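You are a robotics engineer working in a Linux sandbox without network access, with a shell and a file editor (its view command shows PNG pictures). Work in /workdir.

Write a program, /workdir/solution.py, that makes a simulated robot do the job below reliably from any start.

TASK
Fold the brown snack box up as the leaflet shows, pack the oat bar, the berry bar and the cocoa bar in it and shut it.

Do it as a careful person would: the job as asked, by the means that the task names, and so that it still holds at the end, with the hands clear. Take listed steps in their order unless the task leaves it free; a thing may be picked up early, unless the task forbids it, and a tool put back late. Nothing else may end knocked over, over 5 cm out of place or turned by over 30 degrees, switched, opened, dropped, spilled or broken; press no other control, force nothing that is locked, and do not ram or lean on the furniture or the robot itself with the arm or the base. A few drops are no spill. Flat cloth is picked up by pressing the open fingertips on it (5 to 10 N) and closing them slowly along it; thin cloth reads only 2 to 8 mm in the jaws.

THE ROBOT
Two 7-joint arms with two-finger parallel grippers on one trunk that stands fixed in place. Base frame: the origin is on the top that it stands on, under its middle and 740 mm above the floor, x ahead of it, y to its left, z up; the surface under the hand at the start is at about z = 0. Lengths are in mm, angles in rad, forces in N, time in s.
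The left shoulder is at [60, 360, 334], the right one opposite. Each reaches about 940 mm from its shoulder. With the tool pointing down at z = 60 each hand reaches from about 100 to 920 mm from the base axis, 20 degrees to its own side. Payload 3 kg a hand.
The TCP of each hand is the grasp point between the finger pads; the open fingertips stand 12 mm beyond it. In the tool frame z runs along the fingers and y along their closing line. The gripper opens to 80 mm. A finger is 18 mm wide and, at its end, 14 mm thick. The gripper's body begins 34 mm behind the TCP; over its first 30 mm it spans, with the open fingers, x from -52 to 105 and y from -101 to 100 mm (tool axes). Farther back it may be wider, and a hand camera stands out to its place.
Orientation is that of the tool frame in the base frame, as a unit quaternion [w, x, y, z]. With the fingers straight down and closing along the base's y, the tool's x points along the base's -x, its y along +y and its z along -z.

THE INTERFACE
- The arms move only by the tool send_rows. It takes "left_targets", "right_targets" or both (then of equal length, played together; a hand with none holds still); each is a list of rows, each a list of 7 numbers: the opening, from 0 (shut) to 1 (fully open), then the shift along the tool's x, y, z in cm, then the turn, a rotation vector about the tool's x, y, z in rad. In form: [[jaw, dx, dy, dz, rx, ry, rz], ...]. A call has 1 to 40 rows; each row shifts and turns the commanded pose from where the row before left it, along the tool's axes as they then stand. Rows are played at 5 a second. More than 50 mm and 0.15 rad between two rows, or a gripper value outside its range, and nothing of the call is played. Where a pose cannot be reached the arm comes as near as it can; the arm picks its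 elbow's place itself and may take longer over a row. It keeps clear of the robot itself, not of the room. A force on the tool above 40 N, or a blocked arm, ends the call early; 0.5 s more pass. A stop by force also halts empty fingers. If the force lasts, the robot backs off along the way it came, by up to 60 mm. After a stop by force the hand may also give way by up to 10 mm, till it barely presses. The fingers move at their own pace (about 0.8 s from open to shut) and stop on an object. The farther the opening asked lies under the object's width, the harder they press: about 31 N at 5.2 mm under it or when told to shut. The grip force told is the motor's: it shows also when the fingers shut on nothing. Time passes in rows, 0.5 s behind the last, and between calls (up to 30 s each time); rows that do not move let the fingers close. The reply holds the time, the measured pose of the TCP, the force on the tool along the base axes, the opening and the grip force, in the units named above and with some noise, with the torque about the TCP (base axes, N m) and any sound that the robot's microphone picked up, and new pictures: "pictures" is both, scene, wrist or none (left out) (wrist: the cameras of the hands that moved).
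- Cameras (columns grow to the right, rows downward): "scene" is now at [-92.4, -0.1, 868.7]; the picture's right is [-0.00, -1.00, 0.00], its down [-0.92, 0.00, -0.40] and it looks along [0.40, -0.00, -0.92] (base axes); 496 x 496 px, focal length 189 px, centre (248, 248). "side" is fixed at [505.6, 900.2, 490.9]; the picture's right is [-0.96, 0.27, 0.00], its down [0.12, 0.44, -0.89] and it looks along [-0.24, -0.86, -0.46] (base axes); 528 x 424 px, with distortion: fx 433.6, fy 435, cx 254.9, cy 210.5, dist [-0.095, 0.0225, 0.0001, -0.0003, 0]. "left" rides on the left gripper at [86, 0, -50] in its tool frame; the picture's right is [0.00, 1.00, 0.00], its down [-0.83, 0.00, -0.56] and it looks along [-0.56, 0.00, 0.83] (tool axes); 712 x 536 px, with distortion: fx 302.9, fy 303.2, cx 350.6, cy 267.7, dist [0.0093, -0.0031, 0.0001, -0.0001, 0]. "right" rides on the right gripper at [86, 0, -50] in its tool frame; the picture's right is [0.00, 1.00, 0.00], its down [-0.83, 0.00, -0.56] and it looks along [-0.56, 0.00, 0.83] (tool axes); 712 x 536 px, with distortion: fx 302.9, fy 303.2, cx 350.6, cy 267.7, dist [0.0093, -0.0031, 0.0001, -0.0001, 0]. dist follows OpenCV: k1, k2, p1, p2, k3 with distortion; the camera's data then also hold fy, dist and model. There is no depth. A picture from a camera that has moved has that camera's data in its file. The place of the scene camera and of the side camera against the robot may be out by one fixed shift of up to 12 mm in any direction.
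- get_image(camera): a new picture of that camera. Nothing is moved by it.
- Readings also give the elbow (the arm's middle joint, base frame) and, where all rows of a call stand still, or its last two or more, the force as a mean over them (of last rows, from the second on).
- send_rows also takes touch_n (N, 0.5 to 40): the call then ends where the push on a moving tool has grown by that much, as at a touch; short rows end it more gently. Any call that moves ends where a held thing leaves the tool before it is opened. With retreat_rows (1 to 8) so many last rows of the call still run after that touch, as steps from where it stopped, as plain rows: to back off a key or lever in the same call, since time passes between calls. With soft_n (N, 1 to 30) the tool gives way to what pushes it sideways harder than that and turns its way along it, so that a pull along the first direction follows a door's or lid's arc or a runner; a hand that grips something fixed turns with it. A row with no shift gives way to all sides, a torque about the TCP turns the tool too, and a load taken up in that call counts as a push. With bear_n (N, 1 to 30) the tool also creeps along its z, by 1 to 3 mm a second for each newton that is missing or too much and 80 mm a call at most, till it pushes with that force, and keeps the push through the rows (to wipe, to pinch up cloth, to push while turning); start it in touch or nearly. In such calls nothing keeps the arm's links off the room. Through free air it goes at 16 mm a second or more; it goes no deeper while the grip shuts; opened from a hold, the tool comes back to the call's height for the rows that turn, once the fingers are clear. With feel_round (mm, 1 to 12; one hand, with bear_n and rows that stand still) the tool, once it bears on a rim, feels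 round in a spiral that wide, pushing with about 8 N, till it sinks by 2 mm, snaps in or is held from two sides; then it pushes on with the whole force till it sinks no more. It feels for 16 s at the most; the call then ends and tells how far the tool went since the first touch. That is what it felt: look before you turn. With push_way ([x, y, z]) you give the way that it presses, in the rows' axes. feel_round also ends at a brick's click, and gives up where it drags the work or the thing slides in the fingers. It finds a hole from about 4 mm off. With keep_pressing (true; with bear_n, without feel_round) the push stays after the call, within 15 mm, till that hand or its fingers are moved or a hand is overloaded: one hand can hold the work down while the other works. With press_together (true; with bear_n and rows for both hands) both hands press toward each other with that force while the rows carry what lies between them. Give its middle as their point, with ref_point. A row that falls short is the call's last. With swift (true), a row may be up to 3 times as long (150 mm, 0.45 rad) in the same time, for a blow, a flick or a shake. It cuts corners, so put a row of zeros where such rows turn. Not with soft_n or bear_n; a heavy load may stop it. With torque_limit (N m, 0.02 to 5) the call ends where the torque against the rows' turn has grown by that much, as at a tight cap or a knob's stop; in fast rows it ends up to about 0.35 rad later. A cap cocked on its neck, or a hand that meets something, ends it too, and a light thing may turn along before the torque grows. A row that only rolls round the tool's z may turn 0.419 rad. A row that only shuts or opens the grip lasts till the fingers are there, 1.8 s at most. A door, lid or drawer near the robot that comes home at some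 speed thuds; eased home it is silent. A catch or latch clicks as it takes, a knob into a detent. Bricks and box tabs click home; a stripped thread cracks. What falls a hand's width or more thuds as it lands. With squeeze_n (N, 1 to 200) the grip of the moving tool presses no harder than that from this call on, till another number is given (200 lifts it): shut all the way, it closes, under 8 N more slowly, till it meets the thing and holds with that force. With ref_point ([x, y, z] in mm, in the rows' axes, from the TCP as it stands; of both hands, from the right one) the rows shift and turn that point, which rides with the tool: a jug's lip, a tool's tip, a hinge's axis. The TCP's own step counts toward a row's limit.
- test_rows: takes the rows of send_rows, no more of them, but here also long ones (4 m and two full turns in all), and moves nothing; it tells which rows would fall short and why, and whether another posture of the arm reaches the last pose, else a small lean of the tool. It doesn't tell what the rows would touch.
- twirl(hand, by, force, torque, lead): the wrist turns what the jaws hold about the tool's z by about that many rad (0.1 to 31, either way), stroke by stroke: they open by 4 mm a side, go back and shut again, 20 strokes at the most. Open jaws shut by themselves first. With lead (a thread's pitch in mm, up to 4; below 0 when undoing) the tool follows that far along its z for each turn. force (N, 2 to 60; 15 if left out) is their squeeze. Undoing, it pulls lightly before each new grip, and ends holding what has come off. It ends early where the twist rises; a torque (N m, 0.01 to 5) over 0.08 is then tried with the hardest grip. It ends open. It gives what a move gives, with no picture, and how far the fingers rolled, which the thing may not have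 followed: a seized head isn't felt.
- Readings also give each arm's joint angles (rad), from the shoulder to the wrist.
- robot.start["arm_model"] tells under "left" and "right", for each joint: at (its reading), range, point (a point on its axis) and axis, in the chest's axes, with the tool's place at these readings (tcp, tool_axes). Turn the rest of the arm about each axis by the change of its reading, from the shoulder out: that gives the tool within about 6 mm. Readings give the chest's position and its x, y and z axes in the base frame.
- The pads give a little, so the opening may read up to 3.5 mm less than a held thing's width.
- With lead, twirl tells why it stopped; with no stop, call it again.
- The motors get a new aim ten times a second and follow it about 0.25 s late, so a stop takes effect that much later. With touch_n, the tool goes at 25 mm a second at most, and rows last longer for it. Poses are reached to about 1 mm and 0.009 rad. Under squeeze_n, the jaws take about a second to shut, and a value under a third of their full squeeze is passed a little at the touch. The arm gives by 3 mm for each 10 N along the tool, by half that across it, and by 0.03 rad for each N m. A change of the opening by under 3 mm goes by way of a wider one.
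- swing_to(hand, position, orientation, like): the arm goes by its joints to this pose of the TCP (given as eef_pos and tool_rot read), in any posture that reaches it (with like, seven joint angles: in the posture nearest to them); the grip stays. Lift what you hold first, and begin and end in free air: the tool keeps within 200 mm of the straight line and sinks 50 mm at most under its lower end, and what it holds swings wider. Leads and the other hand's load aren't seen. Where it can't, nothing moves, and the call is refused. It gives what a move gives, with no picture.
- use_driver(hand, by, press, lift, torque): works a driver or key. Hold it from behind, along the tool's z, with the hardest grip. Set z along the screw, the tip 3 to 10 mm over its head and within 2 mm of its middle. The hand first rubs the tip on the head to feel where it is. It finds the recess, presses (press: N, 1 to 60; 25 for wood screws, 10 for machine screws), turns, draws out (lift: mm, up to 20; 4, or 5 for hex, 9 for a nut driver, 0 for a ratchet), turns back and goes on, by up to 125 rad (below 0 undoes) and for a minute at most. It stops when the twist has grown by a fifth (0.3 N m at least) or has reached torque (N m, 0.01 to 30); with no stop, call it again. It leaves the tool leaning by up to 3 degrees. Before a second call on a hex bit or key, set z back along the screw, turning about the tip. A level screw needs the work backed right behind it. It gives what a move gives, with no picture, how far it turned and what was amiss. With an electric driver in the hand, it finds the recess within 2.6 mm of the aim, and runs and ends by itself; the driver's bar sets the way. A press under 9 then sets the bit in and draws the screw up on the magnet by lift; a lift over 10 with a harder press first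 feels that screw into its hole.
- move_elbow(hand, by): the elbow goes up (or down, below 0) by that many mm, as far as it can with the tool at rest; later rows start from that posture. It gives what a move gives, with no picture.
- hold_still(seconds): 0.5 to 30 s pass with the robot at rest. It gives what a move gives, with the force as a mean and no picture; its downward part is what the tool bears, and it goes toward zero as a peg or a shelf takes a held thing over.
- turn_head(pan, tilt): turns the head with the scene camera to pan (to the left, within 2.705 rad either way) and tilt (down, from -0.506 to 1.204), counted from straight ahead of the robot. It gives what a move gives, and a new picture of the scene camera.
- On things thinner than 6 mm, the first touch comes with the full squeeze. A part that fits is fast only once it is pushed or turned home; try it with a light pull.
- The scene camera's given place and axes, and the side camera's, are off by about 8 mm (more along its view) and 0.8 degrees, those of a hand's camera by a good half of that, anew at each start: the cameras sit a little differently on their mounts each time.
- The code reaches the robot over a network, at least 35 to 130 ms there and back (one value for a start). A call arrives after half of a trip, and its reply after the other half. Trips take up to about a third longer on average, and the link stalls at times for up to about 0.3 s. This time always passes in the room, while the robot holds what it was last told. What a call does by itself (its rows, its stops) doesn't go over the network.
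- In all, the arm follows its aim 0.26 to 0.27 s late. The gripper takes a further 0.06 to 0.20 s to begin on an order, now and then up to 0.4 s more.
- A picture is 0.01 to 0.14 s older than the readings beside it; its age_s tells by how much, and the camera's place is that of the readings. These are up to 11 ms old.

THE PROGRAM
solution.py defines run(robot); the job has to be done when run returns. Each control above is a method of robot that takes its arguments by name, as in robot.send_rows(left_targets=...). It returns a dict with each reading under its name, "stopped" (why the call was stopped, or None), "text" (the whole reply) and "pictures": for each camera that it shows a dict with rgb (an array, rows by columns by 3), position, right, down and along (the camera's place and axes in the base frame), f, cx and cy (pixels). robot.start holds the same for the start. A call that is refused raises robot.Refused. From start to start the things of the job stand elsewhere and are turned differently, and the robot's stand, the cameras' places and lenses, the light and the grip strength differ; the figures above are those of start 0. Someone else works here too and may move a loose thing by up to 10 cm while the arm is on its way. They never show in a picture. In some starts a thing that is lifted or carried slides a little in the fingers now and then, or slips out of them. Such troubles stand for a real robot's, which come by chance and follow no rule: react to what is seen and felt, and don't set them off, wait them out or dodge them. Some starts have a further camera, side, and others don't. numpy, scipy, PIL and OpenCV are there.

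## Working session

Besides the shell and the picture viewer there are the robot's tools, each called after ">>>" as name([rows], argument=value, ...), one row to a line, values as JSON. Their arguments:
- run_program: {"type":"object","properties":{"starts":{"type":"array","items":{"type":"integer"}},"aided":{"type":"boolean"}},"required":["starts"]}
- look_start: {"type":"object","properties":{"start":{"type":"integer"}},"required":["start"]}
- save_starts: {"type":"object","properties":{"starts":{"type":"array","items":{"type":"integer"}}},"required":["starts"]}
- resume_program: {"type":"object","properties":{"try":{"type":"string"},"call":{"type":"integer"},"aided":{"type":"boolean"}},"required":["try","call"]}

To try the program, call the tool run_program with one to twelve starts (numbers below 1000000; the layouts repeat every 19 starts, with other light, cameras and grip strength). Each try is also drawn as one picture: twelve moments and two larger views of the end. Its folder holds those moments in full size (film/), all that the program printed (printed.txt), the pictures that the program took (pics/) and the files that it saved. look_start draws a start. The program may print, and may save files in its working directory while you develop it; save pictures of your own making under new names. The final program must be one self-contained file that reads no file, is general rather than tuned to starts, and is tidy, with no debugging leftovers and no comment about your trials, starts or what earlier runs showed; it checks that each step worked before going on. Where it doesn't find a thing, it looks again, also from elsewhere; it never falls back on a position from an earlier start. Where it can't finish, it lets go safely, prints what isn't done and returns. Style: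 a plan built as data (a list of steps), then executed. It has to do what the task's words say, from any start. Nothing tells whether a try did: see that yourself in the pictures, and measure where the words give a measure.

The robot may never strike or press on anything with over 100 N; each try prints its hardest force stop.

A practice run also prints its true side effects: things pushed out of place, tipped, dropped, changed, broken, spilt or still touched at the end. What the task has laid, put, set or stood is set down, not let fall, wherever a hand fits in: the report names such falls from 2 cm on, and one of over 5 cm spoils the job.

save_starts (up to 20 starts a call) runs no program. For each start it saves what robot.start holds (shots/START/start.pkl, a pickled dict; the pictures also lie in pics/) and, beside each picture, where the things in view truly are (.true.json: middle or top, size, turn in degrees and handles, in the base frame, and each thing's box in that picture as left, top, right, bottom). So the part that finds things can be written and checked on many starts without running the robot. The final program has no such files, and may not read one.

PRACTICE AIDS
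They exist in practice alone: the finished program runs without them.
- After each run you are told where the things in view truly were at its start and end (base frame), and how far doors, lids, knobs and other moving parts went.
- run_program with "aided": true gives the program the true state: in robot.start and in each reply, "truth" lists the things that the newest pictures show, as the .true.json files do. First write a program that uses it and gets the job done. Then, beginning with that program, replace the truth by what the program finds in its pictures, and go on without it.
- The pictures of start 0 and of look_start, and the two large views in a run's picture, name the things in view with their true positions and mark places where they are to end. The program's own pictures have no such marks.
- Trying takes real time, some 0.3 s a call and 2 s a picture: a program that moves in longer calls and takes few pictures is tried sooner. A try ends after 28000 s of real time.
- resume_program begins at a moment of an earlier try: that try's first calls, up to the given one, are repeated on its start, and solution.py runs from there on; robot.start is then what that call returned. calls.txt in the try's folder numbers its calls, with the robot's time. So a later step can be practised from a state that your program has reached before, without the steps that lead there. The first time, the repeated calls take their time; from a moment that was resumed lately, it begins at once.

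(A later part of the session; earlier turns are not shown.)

View /workdir/pics/m.png

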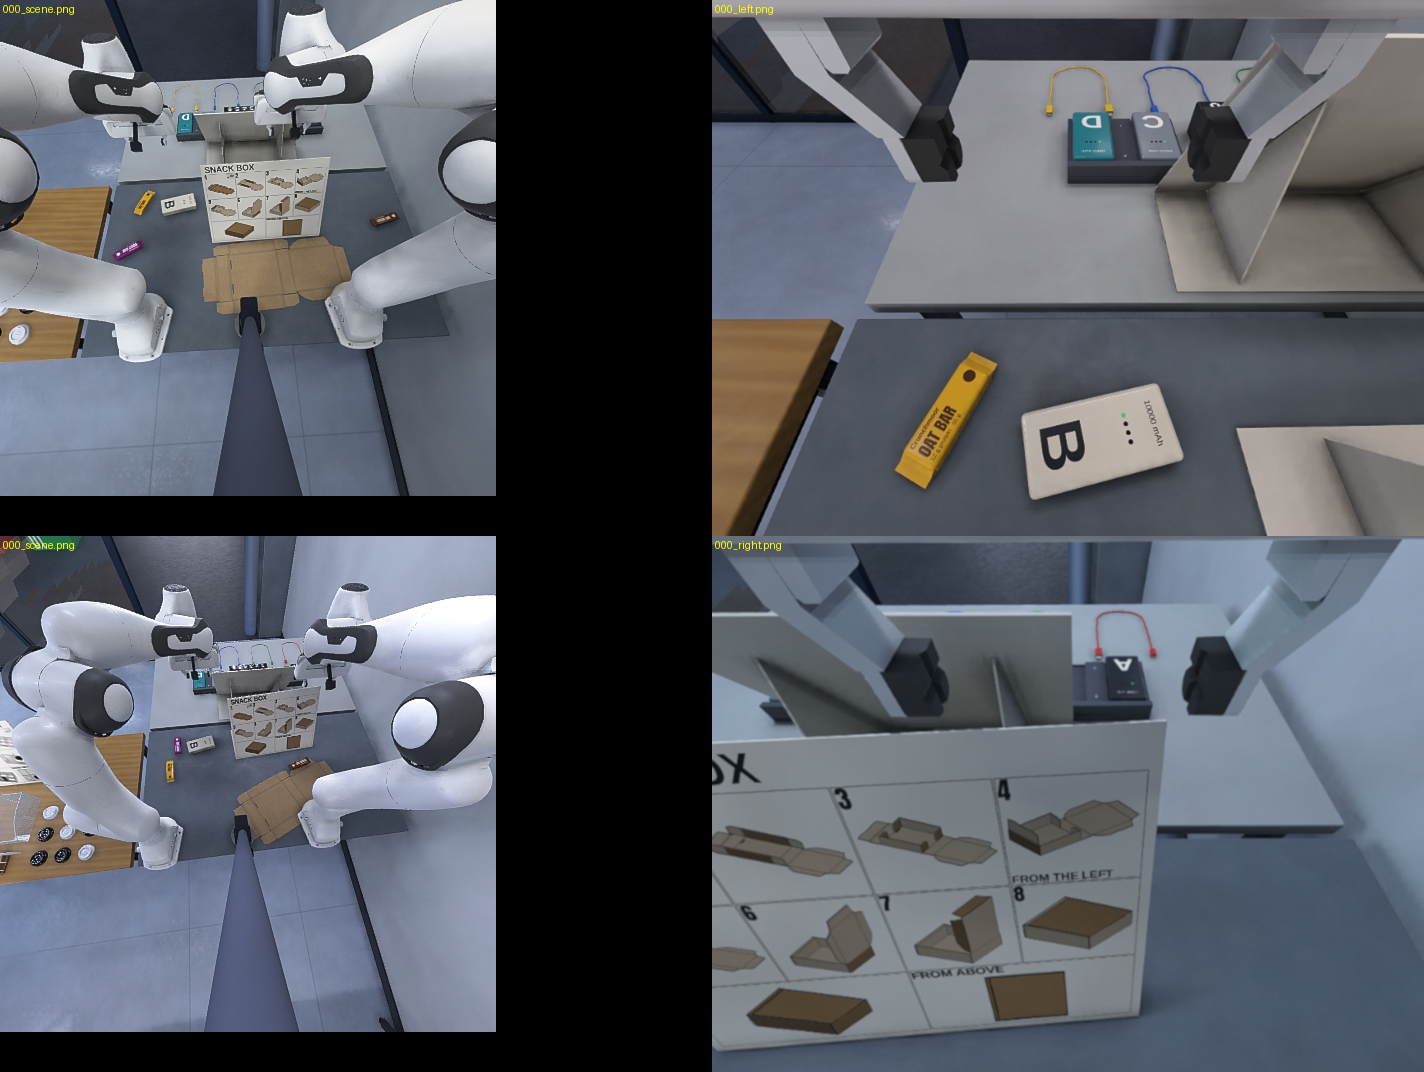

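```bash
cd /workdir && cat > lay2.py <<'E'
import json,glob
exec(open('core.py').read())
import matplotlib; matplotlib.use('Agg')
E
python3 -c "import matplotlib" 2>&1; cat > lay2.py <<'E'
import json,glob
exec(open('core.py').read())
def layout(s):
    T={}
    for f in glob.glob(f'shots/{s}/pics/*.true.json'):
        for t in json.load(open(f))['things']:
            if t['name']=='battery pack' and t['centre'][0]>600: continue
            T[t['name']]=t
    return T
if __name__=='__main__':
  for s in range(19):
    T=layout(s)
    print(s,*[f"{n[:4]}({T[n]['centre'][0]:.0f},{T[n]['centre'][1]:.0f},{T[n]['yaw']:.0f})" if n in T else n[:4]+'?' for n in ('leaflet','oat bar','berry bar','cocoa bar','battery pack')],[n for n,t in T.items() if 'box' not in n and 'bar' not in n and n not in('leaflet','battery pack') and 'centre' in t and 0<t['centre'][0]<640 and abs(t['centre'][1])<700])
  print(T['oat bar'],T['battery pack'],T['leaflet'])
E
python3 lay2.py
```

```text
Traceback (most recent call last):
  File "<string>", line 1, in <module>
    import matplotlib
ModuleNotFoundError: No module named 'matplotlib'
0 leaf(461,-100,-82) oat (277,389,148) berr(452,433,47) coco(421,-520,-11) batt(500,270,-168) []
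1 leaf(402,109,-86) oat (264,520,140) berr(388,611,80) coco(271,-205,15) batt(450,420,-168) []
2 leaf(477,-139,-93) oat (339,349,-95) berr(497,340,172) coco(483,-441,-13) batt(500,170,-168) []
3 leaf(473,-60,-96) oat (401,259,-98) berr(277,475,-148) coco(487,-386,-80) batt(500,370,-168) []
4 leaf(500,-63,-91) oat (551,444,60) berr(327,366,-175) coco(438,-478,58) batt(500,270,-168) []
5 leaf(484,-136,-88) oat (311,-134,-123) berr(266,200,-150) coco(534,-467,150) batt(500,170,-168) []
6 leaf(388,-236,-83) oat (157,238,-24) berr(320,275,-8) coco(426,-661,-60) batt(450,120,-168) []
7 leaf(405,-145,-94) oat (234,219,-88) berr(334,353,170) coco(393,-564,-126) batt(500,170,-168) []
8 leaf(415,-79,-89) oat (523,417,-24) berr(302,453,119) coco(376,-563,-75) batt(500,270,-168) []
9 leaf(450,-187,-89) oat (459,350,-89) berr(221,282,43) coco(351,-557,-51) batt(500,170,-168) []
10 leaf(462,45,-83) oat (255,363,72) berr(217,560,34) coco(477,-320,-60) batt(500,370,-168) []
11 leaf(478,29,-81) oat (505,546,57) berr(324,508,-12) coco(488,-316,-10) batt(500,370,-168) []
12 leaf(493,-141,-95) oat (337,218,-174) berr(489,379,145) coco(535,-484,95) batt(500,220,-168) []
13 leaf(383,-141,-97) oat (361,394,178) berr(344,257,106) coco(467,-472,-109) batt(450,220,-168) []
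14 leaf(434,100,-92) oat (236,418,35) berr(380,563,-178) coco(337,-258,-166) batt(450,420,-168) []
15 leaf(430,77,-93) oat (273,382,169) berr(458,561,162) coco(313,-249,32) batt(450,420,-168) []
16 leaf(366,21,-87) oat (280,367,89) berr(332,580,-128) coco(455,-291,-162) batt(450,420,-168) []
17 leaf(503,-212,-86) oat (363,330,-176) berr(510,294,3) coco(325,-330,108) batt(500,170,-168) []
18 leaf(514,-160,-90) oat (322,287,-15) berr(162,143,-146) coco(504,-467,-179) batt(500,170,-168) []
{'name': 'oat bar', 'centre': [322.0, 287.0, 10.0], 'size': [120.0, 36.0, 19.0], 'yaw': -15.0, 'tilt': 0, 'foot_top_z': [0.0, 19.0]} {'name': 'battery pack', 'centre': [500.0, 170.0, 13.0], 'size': [68.0, 140.0, 26.0], 'yaw': -168.0, 'tilt': 0, 'foot_top_z': [0.0, 26.0], 'box': [378, 35, 548, 154]} {'name': 'leaflet', 'centre': [514.0, -160.0, 133.0], 'size': [420.0, 193.0, 265.0], 'yaw': -90.0, 'tilt': 0, 'foot_top_z': [0.0, 265.0], 'box': [-16, -9, 334, 381]}
```

```bash
cd /workdir && time python3 st.py "[('shut',(305,318,330),(20,35,50)),('shut',(305,318),(20,35,50),-8),('wing+',(210,228),(180,205)),('wing-',(300,315),(220,245)),('wing-',(290,305),(200,230),10),('wing-',(290,305),(200,230),-10)]"
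```

```text
shut 305 20: 16 r(0,180,20)wa16 l20jo16 | 35: 13 r(0,180,10)jo15 l20jo13 | 50: 9 r(0,180,10)jo14 l20jo9
shut 318 20: 16 r(0,180,20)wa16 l20ea20 | 35: 20 r(0,180,10) l20jo20ea20 | 50: 17 r(0,180,10)jo22 l20jo17ea20
shut 330 20: 16 r(0,180,20)wa16 l0jo18 | 35: 13 r(0,180,0)jo13wa21 l0jo14 | 50: 9 r(0,180,0)jo9 l0jo10
shut 305 20: 7 r(0,180,20)jo7wa9 l0jo19 | 35: 15 r(20,180,20)jo15wa21 l0jo15 | 50: 12 r(20,180,20)jo13 l0jo12
shut 318 20: 9 r(0,180,20)jo9wa9 l0ea20 | 35: 20 r(20,180,20)jo20wa21 l0ea20 | 50: 19 r(20,180,20)jo20 l0jo19ea20
wing+ 210 180: 19 r(-270,1) l(-55,-225,0,-15)ma19bo9 | 205: 12 r(-270,1) l(-55,-245,0,-15)ma19bo11
wing+ 228 180: 19 r(-270,1) l(-55,-225,0,-15)bo9 | 205: 19 r(-270,1) l(-55,-225,0,-15)bo9
wing- 300 220: 15 r(210,1) l(30,-245,180,-30)bo4ea18 | 245: 15 r(210,1) l(30,-245,180,-30)bo4ea18
wing- 315 220: 7 r(240,1) l(30,-245,205,-30)bo5ea7 | 245: 7 r(210,0)ma11 l(30,-225,205,-30)bo5ea7
wing- 290 200: -20 l(210,0) r(55,-225,155,0)bo14ea11 | 230: -19 l(210,0)ma15 r(55,-225,155,0)bo14ea11
wing- 305 200: -27 r(210,0) l(30,-225,155,-15)bo8ea0 | 230: -26 r(210,0) l(30,-225,155,-15)bo8ea0
wing- 290 200: 2 l(210,1)ma2 r(55,-225,180,-30)bo2 | 230: 15 r(210,0)jo20ma15 l(55,-225,205,-30)bo15
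wing- 305 200: 14 r(210,1)ma16 l(55,-225,205,-30)bo15 | 230: 17 r(210,0)ma17 l(55,-225,205,-30)bo15
real	0m34.722s
user	0m32.523s
sys	0m2.380s
```

```bash
cd /workdir && df -h . | tail -1 && ls runs/084_start8/pics | head -8 && head -c 600 runs/084_start8/calls.txt && python3 - <<'E'
import pickle
s=pickle.load(open('shots/8/start.pkl','rb'))
print(s.keys()); print({k:(v if k!='rgb' else v.shape) for k,v in s['pictures']['left'].items()}); print({k:(v if k!='rgb' else v.shape) for k,v in s['pictures']['scene'].items()})
import json
for t in json.load(open('shots/8/pics/000_scene.true.json'))['things']:
    if 'box' in t['name']: print(t)
E
```

```text
/dev/vda        252G  2.1G   80G   3% /
578_scene.json
578_scene.png
579_scene.json
579_scene.png
580_left.json
580_left.png
581_right.json
581_right.png
1 0.1 s get_image
2 1.3 s send_rows
3 4.3 s swing_to
4 4.4 s get_image
5 6.0 s send_rows
6 7.2 s send_rows
7 11.9 s send_rows
8 13.1 s send_rows
9 14.7 s send_rows
10 14.7 s get_image
11 15.9 s send_rows
12 16.0 s get_image
13 18.3 s send_rows
14 21.3 s swing_to
15 22.3 s send_rows
16 24.9 s send_rows
17 28.1 s send_rows
18 29.1 s send_rows
19 29.1 s get_image
20 29.2 s get_image
21 34.3 s send_rows
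22 35.9 s swing_to
23 36.8 s send_rows
24 38.6 s send_rows
25 39.4 s send_rows
26 40.8 s send_rows
27 42.7 s swing_to
28 46.5 s swing_to
29 47.8 s swing_to
30 47.9 s get_image
31 49.0 s send_rows
3dict_keys(['stopped', 'text', 'clock', 'left_eef_pos', 'left_tool_rot', 'left_contact_force', 'left_wrist_torque', 'left_width', 'left_finger_force', 'left_joint angles', 'left_elbow', 'right_eef_pos', 'right_tool_rot', 'right_contact_force', 'right_wrist_torque', 'right_width', 'right_finger_force', 'right_joint angles', 'right_elbow', 'chest position', 'chest axes', 'head pan, tilt', 'pictures', 'arm_model'])
{'position': array([469.7, 294.5, 338.5]), 'right': array([ 6.e-04,  1.e+00, -7.e-04]), 'down': array([ 8.264e-01, -1.000e-04,  5.631e-01]), 'along': array([ 0.5631, -0.0009, -0.8264]), 'f': 302.9, 'cx': 350.6, 'cy': 267.7, 'fy': 303.2, 'dist': array([ 0.0093, -0.0031,  0.0001, -0.0001,  0.    ]), 'model': 'radial', 'age_s': 0.035, 'rgb': (536, 712, 3)}
{'position': array([-91.5,  -4.4, 869.5]), 'right': array([-0.0639, -0.998 ,  0.    ]), 'down': array([-0.9114,  0.0584, -0.4073]), 'along': array([ 0.4065, -0.026 , -0.9133]), 'f': 241.2, 'cx': 248.0, 'cy': 248.0, 'age_s': 0.051, 'rgb': (496, 496, 3)}
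{'name': 'brown snack box', 'centre': [180.0, -29.0, 2.0], 'size': [173.0, 183.0, 3.0], 'yaw': -177.0, 'tilt': 0, 'foot_top_z': [0.0, 3.0], 'box': [229, 250, 284, 301]}
{'name': 'brown snack box inside', 'top': [180.0, -30.0, 3.0], 'size': [146.0, 146.0], 'yaw': -177.0}
{'name': 'brown snack box left back ear', 'centre': [297.0, -137.0, 2.0], 'handles': [[288.0, -157.0, 2.0]], 'moves': 'turns', 'axis': [-1.0, -0.06, 0.0], 'pivot': [296.0, -110.0, 2.0], 'now': 0.0, 'shut_open': [90.0, 0.0], 'box': [273, 239, 289, 249]}
{'name': 'brown snack box left lid wing', 'centre': [294.0, -251.0, 2.0], 'handles': [[307.0, -260.0, 2.0]], 'moves': 'turns', 'axis': [0.06, -1.0, 0.0], 'pivot': [275.0, -249.0, 2.0], 'now': 0.0, 'shut_open': [90.0, 0.0], 'box': [290, 237, 330, 249]}
{'name': 'brown snack box left side', 'centre': [290.0, -22.0, 2.0], 'moves': 'turns', 'axis': [0.06, -1.0, 0.0], 'pivot': [267.0, -23.0, 2.0], 'now': 0.0, 'shut_open': [90.0, 0.0], 'box': [228, 239, 275, 255]}
{'name': 'brown snack box left front ear', 'centre': [283.0, 95.0, 2.0], 'handles': [[272.0, 117.0, 2.0]], 'moves': 'turns', 'axis': [1.0, 0.06, 0.0], 'pivot': [286.0, 66.0, 2.0], 'now': -0.0, 'shut_open': [90.0, 0.0], 'box': [213, 245, 229, 256]}
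```

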